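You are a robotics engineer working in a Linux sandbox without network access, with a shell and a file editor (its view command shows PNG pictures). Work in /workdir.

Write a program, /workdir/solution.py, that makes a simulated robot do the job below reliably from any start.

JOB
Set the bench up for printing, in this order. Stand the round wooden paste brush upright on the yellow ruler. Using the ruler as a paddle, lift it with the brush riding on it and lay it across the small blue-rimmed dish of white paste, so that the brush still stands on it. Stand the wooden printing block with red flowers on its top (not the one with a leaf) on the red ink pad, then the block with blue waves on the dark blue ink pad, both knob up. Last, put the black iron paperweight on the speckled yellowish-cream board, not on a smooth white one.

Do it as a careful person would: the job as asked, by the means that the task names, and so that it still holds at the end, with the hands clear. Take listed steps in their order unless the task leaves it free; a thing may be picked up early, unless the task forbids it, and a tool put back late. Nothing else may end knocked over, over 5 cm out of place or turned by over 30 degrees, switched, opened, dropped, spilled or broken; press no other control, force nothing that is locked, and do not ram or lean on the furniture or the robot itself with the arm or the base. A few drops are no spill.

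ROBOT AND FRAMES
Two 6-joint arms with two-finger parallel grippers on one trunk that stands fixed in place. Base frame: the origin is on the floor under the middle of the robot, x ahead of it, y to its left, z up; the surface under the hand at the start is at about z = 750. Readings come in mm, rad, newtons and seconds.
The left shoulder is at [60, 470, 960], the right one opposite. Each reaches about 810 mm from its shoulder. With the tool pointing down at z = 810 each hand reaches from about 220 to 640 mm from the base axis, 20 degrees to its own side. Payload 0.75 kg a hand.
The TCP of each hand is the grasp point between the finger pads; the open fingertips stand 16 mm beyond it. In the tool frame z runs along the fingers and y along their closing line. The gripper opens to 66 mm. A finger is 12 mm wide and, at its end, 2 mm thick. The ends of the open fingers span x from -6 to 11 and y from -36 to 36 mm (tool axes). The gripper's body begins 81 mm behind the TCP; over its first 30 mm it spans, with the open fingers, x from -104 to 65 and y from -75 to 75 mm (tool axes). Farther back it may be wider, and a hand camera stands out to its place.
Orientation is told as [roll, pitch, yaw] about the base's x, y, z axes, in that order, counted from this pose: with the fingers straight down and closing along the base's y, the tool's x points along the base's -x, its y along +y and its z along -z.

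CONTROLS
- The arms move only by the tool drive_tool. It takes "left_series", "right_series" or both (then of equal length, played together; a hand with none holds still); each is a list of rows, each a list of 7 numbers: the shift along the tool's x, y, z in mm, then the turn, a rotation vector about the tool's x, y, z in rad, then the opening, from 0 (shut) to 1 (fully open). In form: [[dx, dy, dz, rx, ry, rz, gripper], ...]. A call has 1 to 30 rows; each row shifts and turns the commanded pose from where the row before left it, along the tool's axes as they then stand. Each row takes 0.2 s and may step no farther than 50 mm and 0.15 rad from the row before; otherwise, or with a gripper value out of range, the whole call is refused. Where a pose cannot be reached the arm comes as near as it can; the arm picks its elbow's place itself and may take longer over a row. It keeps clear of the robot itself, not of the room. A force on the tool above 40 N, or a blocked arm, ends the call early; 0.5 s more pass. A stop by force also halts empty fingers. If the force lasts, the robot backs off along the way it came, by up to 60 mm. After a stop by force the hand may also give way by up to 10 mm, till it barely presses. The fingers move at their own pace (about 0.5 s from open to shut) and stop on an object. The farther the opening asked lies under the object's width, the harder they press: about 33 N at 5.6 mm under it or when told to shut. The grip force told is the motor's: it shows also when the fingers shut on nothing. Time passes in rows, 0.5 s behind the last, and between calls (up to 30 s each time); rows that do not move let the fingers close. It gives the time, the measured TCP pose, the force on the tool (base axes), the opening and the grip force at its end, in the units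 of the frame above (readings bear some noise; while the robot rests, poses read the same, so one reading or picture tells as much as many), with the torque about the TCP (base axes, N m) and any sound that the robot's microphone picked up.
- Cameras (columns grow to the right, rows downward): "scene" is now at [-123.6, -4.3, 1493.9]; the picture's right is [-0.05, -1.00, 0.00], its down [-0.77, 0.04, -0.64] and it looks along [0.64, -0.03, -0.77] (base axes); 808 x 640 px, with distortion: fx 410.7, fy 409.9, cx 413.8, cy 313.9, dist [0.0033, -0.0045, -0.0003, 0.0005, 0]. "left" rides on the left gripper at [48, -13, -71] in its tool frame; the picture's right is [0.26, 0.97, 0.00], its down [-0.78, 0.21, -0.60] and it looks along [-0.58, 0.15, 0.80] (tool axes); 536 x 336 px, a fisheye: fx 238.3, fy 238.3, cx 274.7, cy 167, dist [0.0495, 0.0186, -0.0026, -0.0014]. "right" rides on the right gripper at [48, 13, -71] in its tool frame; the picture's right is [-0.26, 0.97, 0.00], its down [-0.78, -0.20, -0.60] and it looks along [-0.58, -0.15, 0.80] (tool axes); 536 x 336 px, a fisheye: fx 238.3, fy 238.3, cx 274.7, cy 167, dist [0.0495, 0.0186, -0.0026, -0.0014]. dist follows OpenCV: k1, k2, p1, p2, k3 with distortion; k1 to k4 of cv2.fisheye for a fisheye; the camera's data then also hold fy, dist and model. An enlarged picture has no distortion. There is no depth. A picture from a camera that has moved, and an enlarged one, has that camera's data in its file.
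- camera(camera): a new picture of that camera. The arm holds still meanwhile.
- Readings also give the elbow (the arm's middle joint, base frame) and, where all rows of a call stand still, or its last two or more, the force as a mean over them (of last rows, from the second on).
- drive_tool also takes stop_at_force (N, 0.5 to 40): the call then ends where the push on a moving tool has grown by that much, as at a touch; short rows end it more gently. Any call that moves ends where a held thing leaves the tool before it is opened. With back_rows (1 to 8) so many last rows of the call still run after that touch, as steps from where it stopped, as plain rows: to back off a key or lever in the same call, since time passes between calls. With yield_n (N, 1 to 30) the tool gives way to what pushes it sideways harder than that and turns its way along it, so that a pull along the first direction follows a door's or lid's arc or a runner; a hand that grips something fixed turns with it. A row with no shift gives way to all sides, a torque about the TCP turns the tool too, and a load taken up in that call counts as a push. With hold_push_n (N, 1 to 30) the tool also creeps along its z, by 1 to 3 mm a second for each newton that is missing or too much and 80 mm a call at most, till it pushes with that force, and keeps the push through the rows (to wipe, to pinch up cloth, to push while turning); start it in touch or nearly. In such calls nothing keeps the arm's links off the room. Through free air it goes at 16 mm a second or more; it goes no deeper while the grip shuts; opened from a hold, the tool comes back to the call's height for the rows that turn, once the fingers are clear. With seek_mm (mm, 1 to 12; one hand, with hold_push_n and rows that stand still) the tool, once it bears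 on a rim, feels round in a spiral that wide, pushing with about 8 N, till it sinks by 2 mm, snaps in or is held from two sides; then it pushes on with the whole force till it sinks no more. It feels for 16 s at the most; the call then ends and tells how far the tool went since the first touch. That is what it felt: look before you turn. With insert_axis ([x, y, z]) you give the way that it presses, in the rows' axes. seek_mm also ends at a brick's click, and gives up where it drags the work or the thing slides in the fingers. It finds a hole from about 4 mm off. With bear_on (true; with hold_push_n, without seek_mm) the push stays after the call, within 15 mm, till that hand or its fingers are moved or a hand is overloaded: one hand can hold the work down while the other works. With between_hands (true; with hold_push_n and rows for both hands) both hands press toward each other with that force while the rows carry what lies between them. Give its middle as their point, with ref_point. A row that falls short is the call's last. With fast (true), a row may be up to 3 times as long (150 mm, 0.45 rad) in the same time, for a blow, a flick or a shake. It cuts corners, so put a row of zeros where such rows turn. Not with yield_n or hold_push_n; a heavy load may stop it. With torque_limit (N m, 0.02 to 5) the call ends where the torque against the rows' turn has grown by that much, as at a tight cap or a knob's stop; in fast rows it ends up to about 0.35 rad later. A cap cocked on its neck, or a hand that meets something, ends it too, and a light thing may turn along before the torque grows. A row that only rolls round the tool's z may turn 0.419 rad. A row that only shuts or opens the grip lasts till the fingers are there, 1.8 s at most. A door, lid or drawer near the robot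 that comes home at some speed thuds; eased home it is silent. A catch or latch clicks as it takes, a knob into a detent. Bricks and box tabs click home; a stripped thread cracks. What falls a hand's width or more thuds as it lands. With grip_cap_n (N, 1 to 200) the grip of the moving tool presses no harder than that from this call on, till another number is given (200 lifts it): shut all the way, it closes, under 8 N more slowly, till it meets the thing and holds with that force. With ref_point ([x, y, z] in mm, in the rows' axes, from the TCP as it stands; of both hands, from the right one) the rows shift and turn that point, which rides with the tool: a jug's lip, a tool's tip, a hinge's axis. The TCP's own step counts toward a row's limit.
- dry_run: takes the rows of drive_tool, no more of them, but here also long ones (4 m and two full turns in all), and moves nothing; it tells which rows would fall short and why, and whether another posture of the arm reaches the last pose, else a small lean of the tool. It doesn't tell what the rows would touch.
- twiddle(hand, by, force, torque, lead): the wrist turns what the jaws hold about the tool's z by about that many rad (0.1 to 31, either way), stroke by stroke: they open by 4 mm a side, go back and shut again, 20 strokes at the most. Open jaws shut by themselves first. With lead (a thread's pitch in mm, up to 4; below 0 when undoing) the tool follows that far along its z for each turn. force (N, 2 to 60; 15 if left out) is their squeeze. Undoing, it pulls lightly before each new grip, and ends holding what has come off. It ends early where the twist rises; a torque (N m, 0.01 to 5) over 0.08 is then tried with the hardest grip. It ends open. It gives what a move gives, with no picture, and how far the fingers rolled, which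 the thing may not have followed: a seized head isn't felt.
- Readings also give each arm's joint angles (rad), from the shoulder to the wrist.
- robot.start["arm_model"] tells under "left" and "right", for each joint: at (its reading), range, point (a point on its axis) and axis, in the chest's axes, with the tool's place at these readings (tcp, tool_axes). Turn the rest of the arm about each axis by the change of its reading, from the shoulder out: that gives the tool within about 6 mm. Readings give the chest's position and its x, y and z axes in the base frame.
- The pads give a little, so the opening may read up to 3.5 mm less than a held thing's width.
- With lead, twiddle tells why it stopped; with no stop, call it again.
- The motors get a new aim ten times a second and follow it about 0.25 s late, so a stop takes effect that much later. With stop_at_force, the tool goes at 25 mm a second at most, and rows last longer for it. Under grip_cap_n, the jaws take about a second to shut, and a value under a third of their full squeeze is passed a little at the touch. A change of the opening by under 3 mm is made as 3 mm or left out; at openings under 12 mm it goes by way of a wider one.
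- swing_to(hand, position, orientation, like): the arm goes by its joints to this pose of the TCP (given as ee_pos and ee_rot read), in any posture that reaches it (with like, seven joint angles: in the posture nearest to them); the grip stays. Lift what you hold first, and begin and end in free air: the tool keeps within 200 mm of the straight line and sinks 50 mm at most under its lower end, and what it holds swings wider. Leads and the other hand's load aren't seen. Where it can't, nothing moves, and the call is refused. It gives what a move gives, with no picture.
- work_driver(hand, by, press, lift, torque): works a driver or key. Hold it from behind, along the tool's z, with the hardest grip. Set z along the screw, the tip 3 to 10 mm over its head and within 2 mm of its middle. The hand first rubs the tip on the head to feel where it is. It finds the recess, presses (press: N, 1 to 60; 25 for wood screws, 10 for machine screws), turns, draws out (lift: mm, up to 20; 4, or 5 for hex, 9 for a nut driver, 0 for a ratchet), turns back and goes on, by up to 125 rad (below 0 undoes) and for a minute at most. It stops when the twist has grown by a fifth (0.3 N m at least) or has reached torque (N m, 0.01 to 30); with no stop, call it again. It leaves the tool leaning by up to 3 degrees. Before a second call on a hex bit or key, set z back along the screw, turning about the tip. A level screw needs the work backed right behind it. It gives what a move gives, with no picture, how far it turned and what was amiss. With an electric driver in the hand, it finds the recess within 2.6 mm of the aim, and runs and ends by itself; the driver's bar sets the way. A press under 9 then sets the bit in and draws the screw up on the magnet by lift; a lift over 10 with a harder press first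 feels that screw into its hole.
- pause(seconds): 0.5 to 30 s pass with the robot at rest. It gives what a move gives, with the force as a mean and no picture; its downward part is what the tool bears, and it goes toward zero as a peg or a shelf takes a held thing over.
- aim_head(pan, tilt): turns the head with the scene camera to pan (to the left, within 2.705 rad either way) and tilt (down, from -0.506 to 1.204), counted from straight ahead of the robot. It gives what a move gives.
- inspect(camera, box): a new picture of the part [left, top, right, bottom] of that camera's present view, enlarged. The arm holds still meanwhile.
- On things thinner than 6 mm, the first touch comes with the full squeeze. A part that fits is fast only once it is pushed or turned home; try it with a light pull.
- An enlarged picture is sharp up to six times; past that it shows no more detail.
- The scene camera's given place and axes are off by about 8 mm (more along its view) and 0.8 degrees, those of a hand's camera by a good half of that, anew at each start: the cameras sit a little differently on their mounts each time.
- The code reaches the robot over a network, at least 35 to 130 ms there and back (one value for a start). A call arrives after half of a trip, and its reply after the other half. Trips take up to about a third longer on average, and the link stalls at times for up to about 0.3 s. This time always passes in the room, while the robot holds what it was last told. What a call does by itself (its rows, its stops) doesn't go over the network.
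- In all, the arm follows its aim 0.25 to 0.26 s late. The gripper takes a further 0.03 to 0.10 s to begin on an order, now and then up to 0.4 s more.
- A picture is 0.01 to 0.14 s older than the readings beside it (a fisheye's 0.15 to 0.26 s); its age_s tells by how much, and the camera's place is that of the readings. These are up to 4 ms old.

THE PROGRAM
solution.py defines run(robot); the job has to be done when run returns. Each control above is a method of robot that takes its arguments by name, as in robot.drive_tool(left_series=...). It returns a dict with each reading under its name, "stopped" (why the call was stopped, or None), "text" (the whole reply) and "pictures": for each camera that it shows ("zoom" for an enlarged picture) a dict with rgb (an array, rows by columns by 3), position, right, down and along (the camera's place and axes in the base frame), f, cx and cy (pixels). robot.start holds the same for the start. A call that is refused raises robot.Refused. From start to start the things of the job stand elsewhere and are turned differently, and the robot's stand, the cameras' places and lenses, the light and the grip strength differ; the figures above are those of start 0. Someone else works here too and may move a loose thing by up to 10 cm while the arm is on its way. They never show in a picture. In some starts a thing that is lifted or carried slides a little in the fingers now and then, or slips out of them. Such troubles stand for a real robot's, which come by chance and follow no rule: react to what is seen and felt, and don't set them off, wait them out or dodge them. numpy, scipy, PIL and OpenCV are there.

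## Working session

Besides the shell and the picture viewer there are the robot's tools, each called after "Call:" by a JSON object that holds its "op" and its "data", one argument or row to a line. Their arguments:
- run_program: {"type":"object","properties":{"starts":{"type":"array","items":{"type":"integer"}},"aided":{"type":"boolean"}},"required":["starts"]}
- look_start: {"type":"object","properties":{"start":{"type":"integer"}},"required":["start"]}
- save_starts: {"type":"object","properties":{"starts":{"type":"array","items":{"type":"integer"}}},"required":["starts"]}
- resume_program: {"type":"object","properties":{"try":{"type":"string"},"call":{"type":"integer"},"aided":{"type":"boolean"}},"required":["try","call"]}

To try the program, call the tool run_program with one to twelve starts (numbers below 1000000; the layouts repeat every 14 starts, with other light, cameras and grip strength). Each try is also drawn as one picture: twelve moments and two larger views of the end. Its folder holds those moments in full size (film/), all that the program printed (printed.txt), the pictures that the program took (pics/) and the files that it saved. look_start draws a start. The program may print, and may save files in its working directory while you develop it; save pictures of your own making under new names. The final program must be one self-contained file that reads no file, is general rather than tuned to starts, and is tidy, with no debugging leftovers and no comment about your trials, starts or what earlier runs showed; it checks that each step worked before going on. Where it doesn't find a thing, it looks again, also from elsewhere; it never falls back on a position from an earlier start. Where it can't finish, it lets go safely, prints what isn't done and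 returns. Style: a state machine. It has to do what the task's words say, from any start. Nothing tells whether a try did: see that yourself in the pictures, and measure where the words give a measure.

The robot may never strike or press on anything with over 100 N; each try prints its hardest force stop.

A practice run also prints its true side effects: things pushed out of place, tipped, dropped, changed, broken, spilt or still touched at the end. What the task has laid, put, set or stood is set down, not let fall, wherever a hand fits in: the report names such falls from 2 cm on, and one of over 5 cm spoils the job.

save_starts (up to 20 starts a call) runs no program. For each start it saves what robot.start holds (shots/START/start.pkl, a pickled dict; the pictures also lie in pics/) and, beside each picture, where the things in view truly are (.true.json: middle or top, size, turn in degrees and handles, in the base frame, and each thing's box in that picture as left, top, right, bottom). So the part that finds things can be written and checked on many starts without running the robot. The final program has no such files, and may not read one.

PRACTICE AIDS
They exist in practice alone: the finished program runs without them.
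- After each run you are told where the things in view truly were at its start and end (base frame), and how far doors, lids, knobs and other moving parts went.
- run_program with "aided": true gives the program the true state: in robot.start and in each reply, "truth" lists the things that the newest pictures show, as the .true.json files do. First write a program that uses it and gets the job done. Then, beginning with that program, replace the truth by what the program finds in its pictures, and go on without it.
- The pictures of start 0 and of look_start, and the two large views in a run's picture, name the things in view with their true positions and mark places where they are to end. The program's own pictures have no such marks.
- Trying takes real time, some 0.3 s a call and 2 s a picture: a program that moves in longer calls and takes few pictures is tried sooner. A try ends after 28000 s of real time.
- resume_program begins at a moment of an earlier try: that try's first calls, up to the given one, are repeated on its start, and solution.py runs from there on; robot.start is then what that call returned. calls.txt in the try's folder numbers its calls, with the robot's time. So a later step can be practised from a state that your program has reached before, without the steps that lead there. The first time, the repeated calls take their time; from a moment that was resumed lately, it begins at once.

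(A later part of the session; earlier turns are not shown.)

```bash
cd /workdir; ls; ls dev src; wc -l src/*.py solution.py; cat dev/build.sh dev/buildi.sh dev/inject.py dev/lg.sh
```

```text
__pycache__
dev
pics
runs
shots
solution.py
src
start0
v
dev:
a2.py
a3.py
arm2.py
base.py
build.sh
buildi.sh
cal0.npy
cal007.pkl
cal3.npy
cal7.npy
calscene.py
debug.py
e2.py
e3.py
e4.py
e5.py
e6.py
ed.py
exp1.py
exp2.py
exp3.py
exp4.py
full007.pkl
handloc.py
handposes.pkl
inject.py
lab.py
lg.sh
lib.py
mapx.py
mont.py
mont2.py
off.py
off.txt
par.sh
poses007.pkl
rec.py
shapes.py
t1.py
t10.py
t11.py
t12.py
t13.py
t14.py
t15.py
t16.py
t17.py
t18.py
t2.py
t3.py
t4.py
t5.py
t6.py
t7.py
t8.py
t9.py
tmp.py
vis.py

src:
a_head.py
b_things.py
c_vision.py
d_arm.py
e_plan.py
f_job.py
    92 src/a_head.py
   154 src/b_things.py
   289 src/c_vision.py
   260 src/d_arm.py
   279 src/e_plan.py
   410 src/f_job.py
  1543 solution.py
  3027 total
#!/bin/bash
cd /workdir; cat src/*.py dev/debug.py > solution.py; python -m py_compile solution.py && wc -l solution.py
#!/bin/bash
# build with fault injection; $1 = python lines that set DROPS, WHEN, STOP_AFTER
cd /workdir; (cat src/*.py dev/debug.py dev/inject.py; echo "$1") > solution.py; python -m py_compile solution.py && wc -l solution.py

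# ---- fault injection (practice only): let the load go somewhere on its way
_drive=Arm.drive; _run=run; INJ={}
def drive(arm,commands):
    job=INJ['job']; plan=job.plan
    if plan and job.load and arm is plan.arm and not plan.heir and INJ['state'] in('carry','set_down') and len(commands)>3:
        key=plan.thing.name+('+' if len(job.load)>1 else '')
        if DROPS.get(key,0)>0:
            if INJ.get('plan') is not plan:
                pts=[plan.stance_at(p) for p in plan.route]; L=sum(np.linalg.norm((a-b)*[450,1,1,330,330]) for a,b in zip(pts,pts[1:]))
                INJ['plan']=plan; INJ['left']=INJ['rng'].uniform(*WHEN)*(L/14+16)
            if INJ['left']<len(commands):
                k=max(1,int(INJ['left'])); DROPS[key]-=1
                _drive(arm,commands[:k]); arm.gap_asked=arm.gap()+4.5
                _drive(arm,(commands[k:k+3] or commands[-1:])); _drive(arm,[arm.command]*5); arm.gap_asked=0; _drive(arm,[arm.command]*3); arm.aim_here()
                INJ['dropped']=True; raise Interrupted('INJECTED drop of '+key)
            INJ['left']-=len(commands)
    _drive(arm,commands)
Arm.drive=drive
_note=note
def note(*a):
    if a[0]=='state': INJ['state']=a[1]
    _note(*a)
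    if a==('state','choose') and INJ.pop('dropped',0):
        job=INJ['job']; print('after drop',{k[:9]:(t['centre'],t['tilt']) for k,t in TRUTH.items() if k in('ruler','round paste brush') or k==TN[job.plan.thing.name]},'found',len(job.found()))
        REC.append(dict(t=NOW[0],tag='drop',views=[pack(v) for v in job.tiles],labels=[cv2.imencode('.png',v.labels)[1].tobytes() for v in job.tiles],truth=dict(TRUTH),poses={t.name:t.pose for t in job.found()}))
        if STOP_AFTER and not any(DROPS.values()): raise SystemExit
def run(robot):
    spy=Spy(robot); INJ['job']=spy.job=Job(spy); INJ['rng']=np.random.default_rng(int(abs(robot.start['left_ee_pos'][0]*10)))
    try: spy.job.run()
    except SystemExit: pass
    finally:
        open('log.txt','w').write('\n'.join(LOG)+'\n')
        if REC: pickle.dump(REC,open('rec.pkl','wb'))
#!/bin/bash
# short log of runs: lg.sh NNN [pattern]
for d in /workdir/runs/$1*; do echo "== $d"; grep -E "${2:-STEP|plan|PRINT|STOP|DRY|fit}" $d/log.txt | cut -c1-${3:-200}; done
```

```bash
cd /workdir; cat src/a_head.py src/b_things.py src/c_vision.py
```

```text
"""Set the bench up for printing.

The program is a state machine (class Job). It finds the things with the head
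camera, measures the errors of both arms and of all cameras against them, and
then takes up the first step of the job that does not hold, until all do.

Lengths are in mm and angles in rad. A pose is a 4x4 matrix in the base frame.
"""
import itertools
from collections import Counter, defaultdict
from dataclasses import dataclass, field, replace

import cv2
import numpy as np
from scipy import ndimage
from scipy.spatial.transform import Rotation

TABLE = 750.0
UP = np.array([0.0, 0.0, 1.0])
CELL = 4.0
BENCH = np.stack(np.meshgrid(np.arange(140, 800, CELL), np.arange(-680, 680, CELL), [TABLE],
                             indexing="ij"), -1)[:, :, 0]
SPOTS = BENCH[15:-20:2, ::2].reshape(-1, 3)


# ------------------------------------------------------------------ geometry

def turn(vector):
    """Rotation matrix of a rotation vector."""
    return cv2.Rodrigues(np.asarray(vector, float))[0]


def turn_vector(rotation):
    return Rotation.from_matrix(rotation).as_rotvec()


def pose_of(position, rotation):
    pose = np.eye(4)
    pose[:3, :3], pose[:3, 3] = rotation, position
    return pose


def level_pose(position, yaw):
    return pose_of(position, turn(UP * yaw))


def shifted(pose, shift):
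    return pose_of(pose[:3, 3] + shift, pose[:3, :3])


def nudged(pose, change):
    """The pose shifted by change[:3] and turned on the spot by change[3:]."""
    return pose_of(pose[:3, 3] + change[:3], turn(change[3:]) @ pose[:3, :3])


def change_between(start, end):
    """The inverse of nudged."""
    return np.r_[end[:3, 3] - start[:3, 3], turn_vector(end[:3, :3] @ start[:3, :3].T)]


def placed(pose, points):
    return np.asarray(points, float) @ pose[:3, :3].T + pose[:3, 3]


def seen_from(pose, points):
    return (np.asarray(points, float) - pose[:3, 3]) @ pose[:3, :3]


def yaw_of(pose):
    return np.arctan2(pose[1, 0], pose[0, 0])


def wrapped(angle, period=2 * np.pi):
    return (angle + period / 2) % period - period / 2


def unit(vectors):
    return vectors / np.maximum(np.linalg.norm(vectors, axis=-1, keepdims=True), 1e-9)


def heading(angle):
    return np.stack([np.cos(angle), np.sin(angle), np.zeros_like(angle)], -1)


FINGERS_DOWN = np.diag([-1.0, 1.0, -1.0])


def tool_pose(position, yaw, lean=0.0):
    """A hand that faces toward yaw, its fingers tipped forward from straight down by lean."""
    return pose_of(position, turn(UP * yaw) @ turn([0, -lean, 0]) @ FINGERS_DOWN)



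# -------------------------------------------------------------------- things

# Brightness, redness and blueness, as logarithms of the ratio to the bench's wood.
PALETTE = {
    "wood": (0.0, 0.0, 0.01), "shade": (-0.5, 0.02, -0.03), "stain": (-0.2, 0.2, 0.06),
    "amber": (-0.3, 0.12, -0.24), "brown": (-0.6, 0.39, -0.17), "red": (-1.0, 0.9, 0.17),
    "yellow": (0.3, -0.17, -0.36), "cream": (0.4, -0.23, 0.21), "white": (0.42, -0.25, 0.41),
    "wave": (0.03, -0.25, 0.41), "blue": (-0.42, -0.32, 0.57), "navy": (-0.95, -0.31, 0.83),
    "grey": (-0.38, -0.16, 0.35), "dark": (-0.95, -0.11, 0.29), "green": (-0.45, -0.85, 0.1),
    "unseen": (9.0, 9.0, 9.0),
}
UNSEEN = len(PALETTE) - 1


def colours(names):
    """A table that tells for each label whether it is one of these colours."""
    return np.isin(list(PALETTE), names.split())


def box(half_x, half_y, z, step=9.0):
    """Points along a level rectangle, and their outward normals."""
    points, normals = [], []
    for sign in (1, -1):
        for x in np.linspace(4 - half_x, half_x - 4, int(2 * half_x / step) + 1):
            points.append([x, sign * half_y, z])
            normals.append([0, sign, 0])
        for y in np.linspace(4 - half_y, half_y - 4, int(2 * half_y / step) + 1):
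            points.append([sign * half_x, y, z])
            normals.append([sign, 0, 0])
    return np.array([points, normals], float)


def arc(radius, z, first=-np.pi, last=np.pi, count=24):
    """Points along a level arc, and their outward normals."""
    normals = heading(first + (last - first) * (np.arange(count) + 0.5) / count)
    return np.array([normals * radius + UP * z, normals])


def lattice(xs, ys, zs):
    return np.array(list(itertools.product(xs, ys, zs)), float)


def patch(half_x, half_y, z, count_x=7, count_y=7):
    return lattice(np.linspace(-half_x, half_x, count_x), np.linspace(-half_y, half_y, count_y), [z])


def slab(half_x, half_y, top):
    return patch(half_x, half_y, top, int(half_x / 5) + 2, int(half_y / 5) + 2)


def drum(radius, top):
    return np.vstack([arc(radius, top)[0], arc(radius / 2, top, count=8)[0]])


@dataclass
class Grip:
    height: float
    width: float
    opening: float
    beyond: float = 0.0     # how far beyond the TCP the pads meet the thing

    def holds(self, gap):
        return -7 < gap - self.width < 5


@dataclass(eq=False)
class Thing:
    """A thing of the job. Its origin is the middle of its foot; a round one's x faces the viewer."""

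    name: str
    period: float           # the turn after which it looks the same; 0 for a round thing
    face: str               # the colours inside its outline
    contrast: tuple         # weights of red, green and blue that make that face stand out
    outline: np.ndarray     # points and normals
    marks: list             # (colours, points, weight): what it looks like; the face comes first
    parts: list             # the tops of its convex parts, the one at its foot first
    cover: str              # colours that may lie over it; the robot is dark
    seat: float = 0.0       # the height at which another thing stands on it
    grip: Grip = None
    pose: np.ndarray = None
    change: np.ndarray = field(default_factory=lambda: np.zeros(6))     # of the pose, while it is fitted

    @property
    def position(self):
        return self.pose[:3, 3]

    def pose_in(self, view):
        pose = self.pose @ nudged(np.eye(4), self.change)
        if self.period:
            return pose
        return level_pose(pose[:3, 3], np.arctan2(*(view.pose[:3, 3] - pose[:3, 3])[1::-1]))

    def covers(self, points, margin=0.0):
        """Whether the points lie over its foot, widened by the margin."""
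        local, half = seen_from(self.pose, points)[..., :2], self.parts[0][:, :2].max(0) + margin
        if self.period:
            return (np.abs(local) < half).all(-1)
        return np.linalg.norm(local, axis=-1) < half[0]


def flat_marks(face, half_x, half_y, z, counts=(7, 7)):
    return [(face, patch(half_x - 4, half_y - 4, z, *counts), 1.0),
            (face, box(half_x + 6, half_y + 6, z, 16)[0], -1.0)]


def ink_pad(name, face, contrast, cover):
    return Thing(name, np.pi / 2, face, contrast, box(48.3, 48.3, 16, 11), flat_marks(face, 48, 48, 16),
                 [slab(54, 54, 18)], "dark brown stain white " + cover, seat=18)


def printing_block(name, period, face, contrast, marks):
    marks += [(face, box(39, 39, 24, 12)[0], -0.6), ("brown stain", patch(6, 6, 58, 3, 3), 0.2),
              ("brown red " + face, box(33, 33, 12, 12)[0], 0.2)]
    return Thing(name, period, face, contrast, box(32.6, 32.6, 23.6, 8), marks,
                 [slab(33, 33, 24), drum(15, 73)], "dark brown stain", grip=Grip(62, 30, 56))


def known_things():
    """The things of the job, each after those that it can stand on."""
    white, blue = (0, 0, 1), (-1, 0, 1)
    flowers = np.vstack([arc(13, 24, count=10)[0] + [-9, 7, 0], arc(7, 24, count=8)[0] + [16.5, -16, 0],
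                         arc(1.5, 24, count=4)[0] + [21, 18, 0]])
    bristles = np.vstack([arc(21, z, -1.2, 1.2, 9)[0] for z in (5, 11, 17)])
    handle = np.vstack([arc(20, 32, -1, 1, 6)[0], lattice([8], [-6, 6], [55, 65, 75])])
    ferrule_edge = arc(20, 25, -1.1, 1.1, 10) * [[[1]], [[-1]]]
    return [
        Thing("dish", 0, "white cream wave", white, arc(46.1, 22, count=36),
              [("white cream wave", arc(40, 22, count=32)[0], 0.8), ("blue wave navy grey", arc(48.2, 22)[0], 0.2),
               ("white cream wave", arc(55, 22)[0], -1.0)], [drum(50, 22)], "dark yellow amber", seat=22),
        ink_pad("red pad", "red", (0.7, -1.4, 0.35), "cream"),
        ink_pad("blue pad", "navy", blue, "wave grey"),
        Thing("cream board", np.pi, "cream white", white, box(58.2, 65.7, 2, 13),
              [("cream white", patch(54, 61, 2), 0.5), ("cream", patch(54, 61, 2), 0.5),
               ("cream white", box(65, 73, 2, 16)[0], -0.5)],
              [slab(60.5, 68, 2)], "dark grey", seat=2),
        Thing("ruler", np.pi, "yellow", (-1.3, 2.6, -1.3), box(156, 17.15, 2.3, 9),
              flat_marks("yellow", 156, 17, 2.3, (32, 3)), [slab(156, 17, 3)], "dark amber",
              seat=3, grip=Grip(16, 34, 48)),
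        printing_block("flower block", 2 * np.pi, "cream white", white,
                       [("cream white", box(30, 30, 24, 8)[0], 0.35), ("red", flowers, 0.25)]),
        printing_block("wave block", np.pi / 2, "wave blue grey", (-0.5, 0, 1.2),
                       [("wave blue grey", patch(28, 28, 24), 0.2), ("wave blue grey white", patch(28, 28, 24), 0.4),
                        ("red", patch(28, 28, 24), -0.4)]),
        Thing("paperweight", 0, "dark grey", (-0.7, 0, 0),
              np.hstack([arc(28, 1, -1.5, 1.5, 14), arc(28, 11, 1.7, 2.7, 5), arc(28, 11, -2.7, -1.7, 5)]),
              [("dark grey", drum(24, 7), 0.7), ("dark", arc(24, 7)[0], 0.3), ("dark grey", arc(38, 7)[0], -0.8)],
              [drum(28, 20), drum(11, 40)], "", grip=Grip(31, 21, 48, 7)),
        Thing("brush", 0, "dark grey", (-0.7, 0, 0), np.hstack([arc(22, 0, -1.5, 1.5, 16), ferrule_edge]),
              [("dark grey", bristles, 0.65), ("amber", handle, 0.35), ("dark grey", handle, -0.5),
               ("dark grey", arc(29, 0, -1.8, 1.8, 12)[0], -0.7)],
              [drum(22, 40), drum(13, 94)], "", grip=Grip(70, 25, 52)),
    ]


# -------------------------------------------------------------------- seeing

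def camera_pose(picture):
    axes = np.transpose([picture["right"], picture["down"], picture["along"]])
    return pose_of(picture["position"], Rotation.from_matrix(axes).as_matrix())


@dataclass(eq=False)
class Camera:
    """A camera with its measured errors: those of its mount, and the bloom of edges in pixels."""

    name: str
    arm: object = None
    mount: np.ndarray = field(default_factory=lambda: np.zeros(6))
    bloom: np.ndarray = field(default_factory=lambda: np.zeros(1))


class View:
    """A fisheye or an enlarged picture, with the place of its camera and a colour for each pixel."""

    def __init__(self, camera, picture, hidden=()):
        self.camera, self.told = camera, camera_pose(picture)
        self.rgb = picture["rgb"].astype(np.float32)
        self.focal = np.array([picture["f"], picture.get("fy", picture["f"])])
        self.centre = np.array([picture["cx"], picture["cy"]])
        self.fisheye = picture["dist"] if picture.get("model") == "fisheye" else None
        self.joints = camera.arm.joints() - camera.arm.offsets if camera.arm else None
        self.slack = np.zeros(6)
        self.update()
        self.labels = np.zeros(self.rgb.shape[:2], np.uint8)
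        for part in hidden:
            self.hide(part)
        self.sort_colours()

    def update(self):
        """Place the camera by the errors as they are known now; slack is this picture's own."""
        arm, error = self.camera.arm, self.camera.mount + self.slack
        told = arm.pose_at(self.joints + arm.offsets) @ arm.lens if arm else self.told
        self.pose = told @ nudged(np.eye(4), error)

    def project(self, points):
        local = seen_from(self.pose, points)
        if self.fisheye is None:
            return local[..., :2] / np.maximum(local[..., 2:], 1.0) * self.focal + self.centre
        off = np.maximum(np.linalg.norm(local[..., :2], axis=-1, keepdims=True), 1e-9)
        angle = np.minimum(np.arctan2(off, local[..., 2:]), 1.45)
        bent = angle * np.polyval([*self.fisheye[::-1], 1], angle ** 2)
        return local[..., :2] * bent / off * self.focal + self.centre

    def sort_colours(self):
        """Label each pixel that is not hidden with the nearest colour, the wood being the reference."""
        distance = (self.pose[2, 3] - TABLE) / max(0.5, -self.pose[2, 2])
        smooth = cv2.GaussianBlur(self.rgb, (0, 0), 1.4 * self.focal[0] / distance)
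        seen = (self.labels != UNSEEN) & (smooth.max(2) > 6)
        red, green, blue = np.moveaxis(np.log(smooth + 8), -1, 0)
        tone = np.dstack([green, red - green, blue - green])
        pixels = np.unique(np.rint(self.project(BENCH[::2, ::2]) / 8).reshape(-1, 2), axis=0) * 8
        bench = self.read(tone, pixels, 0)[self.read(seen, pixels, False)]
        wood = bench[(bench[:, 1] > 0.11) & (bench[:, 1] < 0.5) & (bench[:, 2] < -0.22)]
        if len(wood):
            tone -= np.median(wood[wood[:, 0] > np.percentile(wood[:, 0], 90) - 0.8], axis=0)
        weights = np.array([0.16, 1, 1], np.float32)
        distances = [(tone - np.float32(colour)) ** 2 @ weights for colour in PALETTE.values()]
        self.labels[seen] = np.argmin(distances, axis=0)[seen]
        self.labels[~seen] = UNSEEN

    @staticmethod
    def read(image, pixels, outside):
        column, row = np.moveaxis(np.rint(pixels).astype(int), -1, 0)
        inside = (column >= 0) & (column < image.shape[1]) & (row >= 0) & (row < image.shape[0])
        values = image[row * inside, column * inside]
        values[~inside] = outside
        return values

    def labels_at(self, points):
        return self.read(self.labels, self.project(points), UNSEEN)

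    def hide(self, points):
        """Mark as unseen what lies behind a convex body."""
        hull = cv2.convexHull(np.rint(self.project(points)).astype(np.int32))
        cv2.fillConvexPoly(self.labels, hull, UNSEEN)


def labels_for(thing, view, places, points):
    """The colours at the thing's points, were it at each of the places (x, y, z, yaw)."""
    yaw = places[:, 3] if thing.period else np.arctan2(*(view.pose[:3, 3] - places[:, :3]).T[1::-1])
    ahead, left = heading(yaw)[:, None], heading(yaw + np.pi / 2)[:, None]
    x, y, z = points.T[:, None, :, None]
    return view.labels_at(places[:, None, :3] + x * ahead + y * left + z * UP)


def likeness(thing, view, places):
    """How much the picture looks like the thing at each place: 1 at the best, 0.5 where all is hidden."""
    score = np.zeros(len(places))
    for names, points, weight in thing.marks:
        worth = np.where(colours(names), 1.0, 0.5 * (weight > 0) * colours("unseen " + thing.cover))
        score += weight * worth[labels_for(thing, view, places, points)].mean(1)
    return score


def search(thing, view, spots, height_at):
    """The pose in which the thing fits the picture best, starting from these spots, and how well."""
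    def with_heights(places):
        places[:, 2] = height_at(places[:, :3])
        return places

    names, face, _ = thing.marks[0]
    places = with_heights(np.c_[spots, np.zeros(len(spots))])
    probes = face[::len(face) // 16] * [min(1, 45 / face[:, 0].max()), 1, 1]
    places = places[colours(names)[labels_for(thing, view, places, probes)].mean(1) > 0.08]
    if not len(places):
        return None, 0.0
    turn_step = 9 / thing.parts[0][:, 0].max()
    yaws = np.arange(0, thing.period, turn_step) if thing.period else [0.0]
    batches = [places + [0, 0, 0, yaw] for yaw in yaws]
    steps = np.insert(lattice([-1, 0, 1], [-1, 0, 1], [-1, 0, 1] if thing.period else [0]), 2, 0, axis=1)
    for size, kept in ((4.0, 100), (3.0, 30), (2.0, 10), (1.0, 10), (0.0, 1)):
        scores = np.concatenate([likeness(thing, view, batch) for batch in batches])
        best = np.vstack(batches)[np.argsort(-scores)[:kept]]
        batches = [with_heights(place + steps * size * [1, 1, 0, turn_step / 8]) for place in best]
    return level_pose(best[0, :3], best[0, 3]), scores.max()


def speckled(thing, view):
    """Whether the yellowness of the thing's top varies over a few millimetres."""
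    pixels = view.project(placed(thing.pose, patch(50, 56, thing.seat, 101, 113))).reshape(101, 113, 2)
    top = np.log(cv2.remap(view.rgb, pixels.astype(np.float32), None, cv2.INTER_LINEAR) + 8)
    fine, coarse = (cv2.GaussianBlur(top[..., 2] - top[..., 1], (0, 0), width) for width in (1.2, 4))
    return np.median(np.abs(fine - coarse)) > 0.0055


class Sighting:
    """The edges of a thing in a picture, sought within reach pixels of where they are expected.

    Of the outline's points that lie open to view, sharp counts those with an edge and blank the rest.
    """

    def __init__(self, view, thing, reach):
        self.view, self.thing = view, thing
        pose = thing.pose_in(view)
        points, normals = placed(pose, thing.outline[0]), thing.outline[1] @ pose[:3, :3].T
        pixels = view.project(points)
        along = unit(view.project(points + np.cross(pose[:3, 2], normals)) - pixels)
        across = along[:, ::-1] * [1, -1]
        outward = view.project(points + normals) - pixels
        across *= np.sign((outward * across).sum(1, keepdims=True))
        steps = np.arange(-reach - 2, reach + 2.01, 0.5)
        grid = (pixels[:, None, None] + across[:, None, None] * steps[:, None, None]
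                + along[:, None, None] * np.arange(-2, 3)[:, None]).astype(np.float32)
        samples = cv2.remap(view.rgb, grid.reshape(len(points), -1, 2), None, cv2.INTER_LINEAR,
                            borderMode=cv2.BORDER_REPLICATE)
        profiles = (samples.reshape(len(points), -1, 5, 3) @ np.array(thing.contrast, float)).mean(2)
        slopes = -ndimage.gaussian_filter1d(profiles, 1.6, axis=1, order=1)[:, 4:-4]
        peak = slopes.argmax(1).clip(1, slopes.shape[1] - 2)
        before, top, after = (slopes[np.arange(len(peak)), peak + k] for k in (-1, 0, 1))
        between = np.clip((before - after) / np.minimum(before - 2 * top + after, -1e-9) / 2, -1, 1)
        found = pixels + across * (steps[4 + peak] + between / 2)[:, None]
        inner, outer = (view.read(view.labels, view.project(points + normals * mm) + found - pixels, UNSEEN)
                        for mm in (-3, 7))
        good = colours(thing.face)[inner] & ~colours("unseen dark")[outer] & (top > 1.2)
        self.points, self.pixels, self.across = thing.outline[0][good], found[good], across[good]
        inner, outer = (view.labels_at(points + normals * mm) for mm in (-4, 6))
        shown = ~colours("unseen " + thing.cover)[inner] & ~colours("unseen dark")[outer]
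        shown &= np.linalg.norm(outward, axis=1) > 0.35
        sharp = slopes.max(1) > 0.03 * (samples.mean((1, 2)) + 10)
        self.sharp, self.blank = (shown & sharp).sum(), (shown & ~sharp).sum()

    def misses(self):
        expected = self.view.project(placed(self.thing.pose_in(self.view), self.points))
        return ((expected - self.pixels) * self.across).sum(1) + self.view.camera.bloom

    def share(self, within=1.5):
        """The part of the outline that was found where it is expected."""
        return (np.abs(self.misses()) < within).sum() / len(self.thing.outline[0])

    def depends_on(self, array):
        camera = self.view.camera
        return any(array is own for own in (self.thing.change, self.view.slack, camera.mount, camera.bloom,
                                            camera.arm and camera.arm.offsets, camera.arm and camera.arm.footing))


def adjust(sightings, unknowns, noise, rounds=3):
    """Robust least squares on edges with that noise in pixels.

    The unknowns are pairs of an array, which is changed in place, and the spreads of its entries.
    """
    def misses(some):
        for view in {sighting.view for sighting in some}:
            view.update()
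        return np.concatenate([sighting.misses() for sighting in some] + [[]]) / noise

    free = [(array, k, spread) for array, spreads in unknowns for k, spread in enumerate(spreads) if spread]
    counts = [len(sighting.points) for sighting in sightings]
    for _ in range(rounds):
        now, slopes = misses(sightings), np.zeros((len(free), sum(counts)))
        for row, (array, k, spread) in zip(slopes, free):
            touched = [sighting.depends_on(array) for sighting in sightings]
            edges = np.repeat(touched, counts)
            array[k] += spread / 1000
            row[edges] = (misses(list(itertools.compress(sightings, touched))) - now[edges]) * 1000
            array[k] -= spread / 1000
        weighted = slopes * 0.3 / (1 + now ** 2)
        prior = np.array([array[k] / spread for array, k, spread in free])
        step = np.linalg.solve(weighted @ slopes.T + np.eye(len(free)), weighted @ now + prior)
        for (array, k, spread), amount in zip(free, step):
            array[k] -= amount * spread
    misses(sightings)


def level_spreads(thing, spread):
    return [spread, spread, 0, 0, 0, spread / 100 if thing.period else 0]


def accept_change(thing):
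    thing.pose = thing.pose @ nudged(np.eye(4), thing.change)
    thing.change[:] = 0


def refine(thing, views, spreads, reaches=(6, 3, 1.5)):
    """Fit the thing's pose to its edges, sought within ever fewer mm. Tells the part that then fits."""
    scales = [view.focal[0] / np.linalg.norm(thing.position - view.pose[:3, 3]) for view in views]
    for reach in reaches:
        sightings = [Sighting(view, thing, np.ceil(max(reach * scale, 2))) for view, scale in zip(views, scales)]
        adjust(sightings, [(thing.change, spreads)], max(0.5, reach * max(scales) / 5))
    accept_change(thing)
    return max(sighting.share(max(1.0, scale)) for sighting, scale in zip(sightings, scales))


def edge_counts(thing, views):
    """How many points of the thing's outline show an edge where it is taken to be, and how many none."""
    sightings = [Sighting(view, thing, 3) for view in views]
    return sum(sighting.sharp for sighting in sightings), sum(sighting.blank for sighting in sightings)


def register(view, things):
    """Find a hand picture's own error from the things in it."""
    near = [thing for thing in things if np.linalg.norm(thing.position - view.pose[:3, 3]) < 450]
    pivot, best = np.array([0, 0, -100.0]), (-np.inf, view.slack)
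    tests = []
    for thing in near:
        pose = thing.pose_in(view)
        tests += [(colours(thing.face), placed(pose, thing.outline[0] + thing.outline[1] * mm), sign)
                  for mm, sign in ((-6, 1), (6, -1))]
    start = view.pose
    for angles in lattice(*[np.arange(-0.15, 0.151, 0.025)] * 3):
        slack = np.r_[np.cross(pivot, angles), angles]
        view.pose = start @ nudged(np.eye(4), slack)
        score = sum(sign * face[view.labels_at(points)].sum() for face, points, sign in tests)
        best = max(best, (score, slack), key=lambda pair: pair[0])
    view.slack[:] = best[1]
    view.update()
    for reach in (10, 6, 4, 3):
        sightings = [Sighting(view, thing, reach) for thing in near]
        adjust(sightings, [(view.slack, [30] * 3 + [0.15] * 3)], reach / 5)
    return [sighting for sighting in sightings if sighting.share() > 0.2]


def fit_errors(head_views, hand_views, things):
    """Fit the errors of the arms and cameras, and the things' places, to all the pictures at once.

    Tells whether enough edges then fit for each camera.
    """
    sightings = [sighting for view in hand_views for sighting in register(view, things)]
    sightings += [Sighting(view, thing, 4) for view in head_views for thing in things]
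    cameras = list({view.camera: None for view in head_views + hand_views})
    unknowns = [(thing.change, level_spreads(thing, 30)) for thing in things]
    for camera in cameras:
        unknowns += [(camera.bloom, [0.5]), (camera.mount, [5 if camera.arm else 10] * 3 + [0.008] * 3)]
        if camera.arm:
            unknowns += [(camera.arm.offsets, [0.02, 0.012, 0.012, 0.05, 0.025, 0.05]),
                         (camera.arm.footing, [4, 4, 4, 0.005, 0.005, 0])]
    for view in hand_views:
        view.slack[:] = 0
    for noise in (20, 4):
        adjust(sightings, unknowns, noise, 2)
    unknowns += [(view.slack, [0.3] * 3 + [0.001] * 3) for view in hand_views]
    for reach in (4, 3):
        adjust(sightings, unknowns, reach / 5, 2)
        sightings = [Sighting(old.view, old.thing, reach) for old in sightings if len(old.points)]
    adjust(sightings, unknowns, 0.5, 2)
    for thing in things:
        accept_change(thing)
    fitting = Counter()
    for sighting in sightings:
        fitting[sighting.view.camera] += (np.abs(sighting.misses()) < 1).sum()
    note("  fit", [fitting[camera] for camera in cameras], sum(len(s.points) for s in sightings))
    return len(cameras) == 3 and min(fitting[camera] for camera in cameras) > 120
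```

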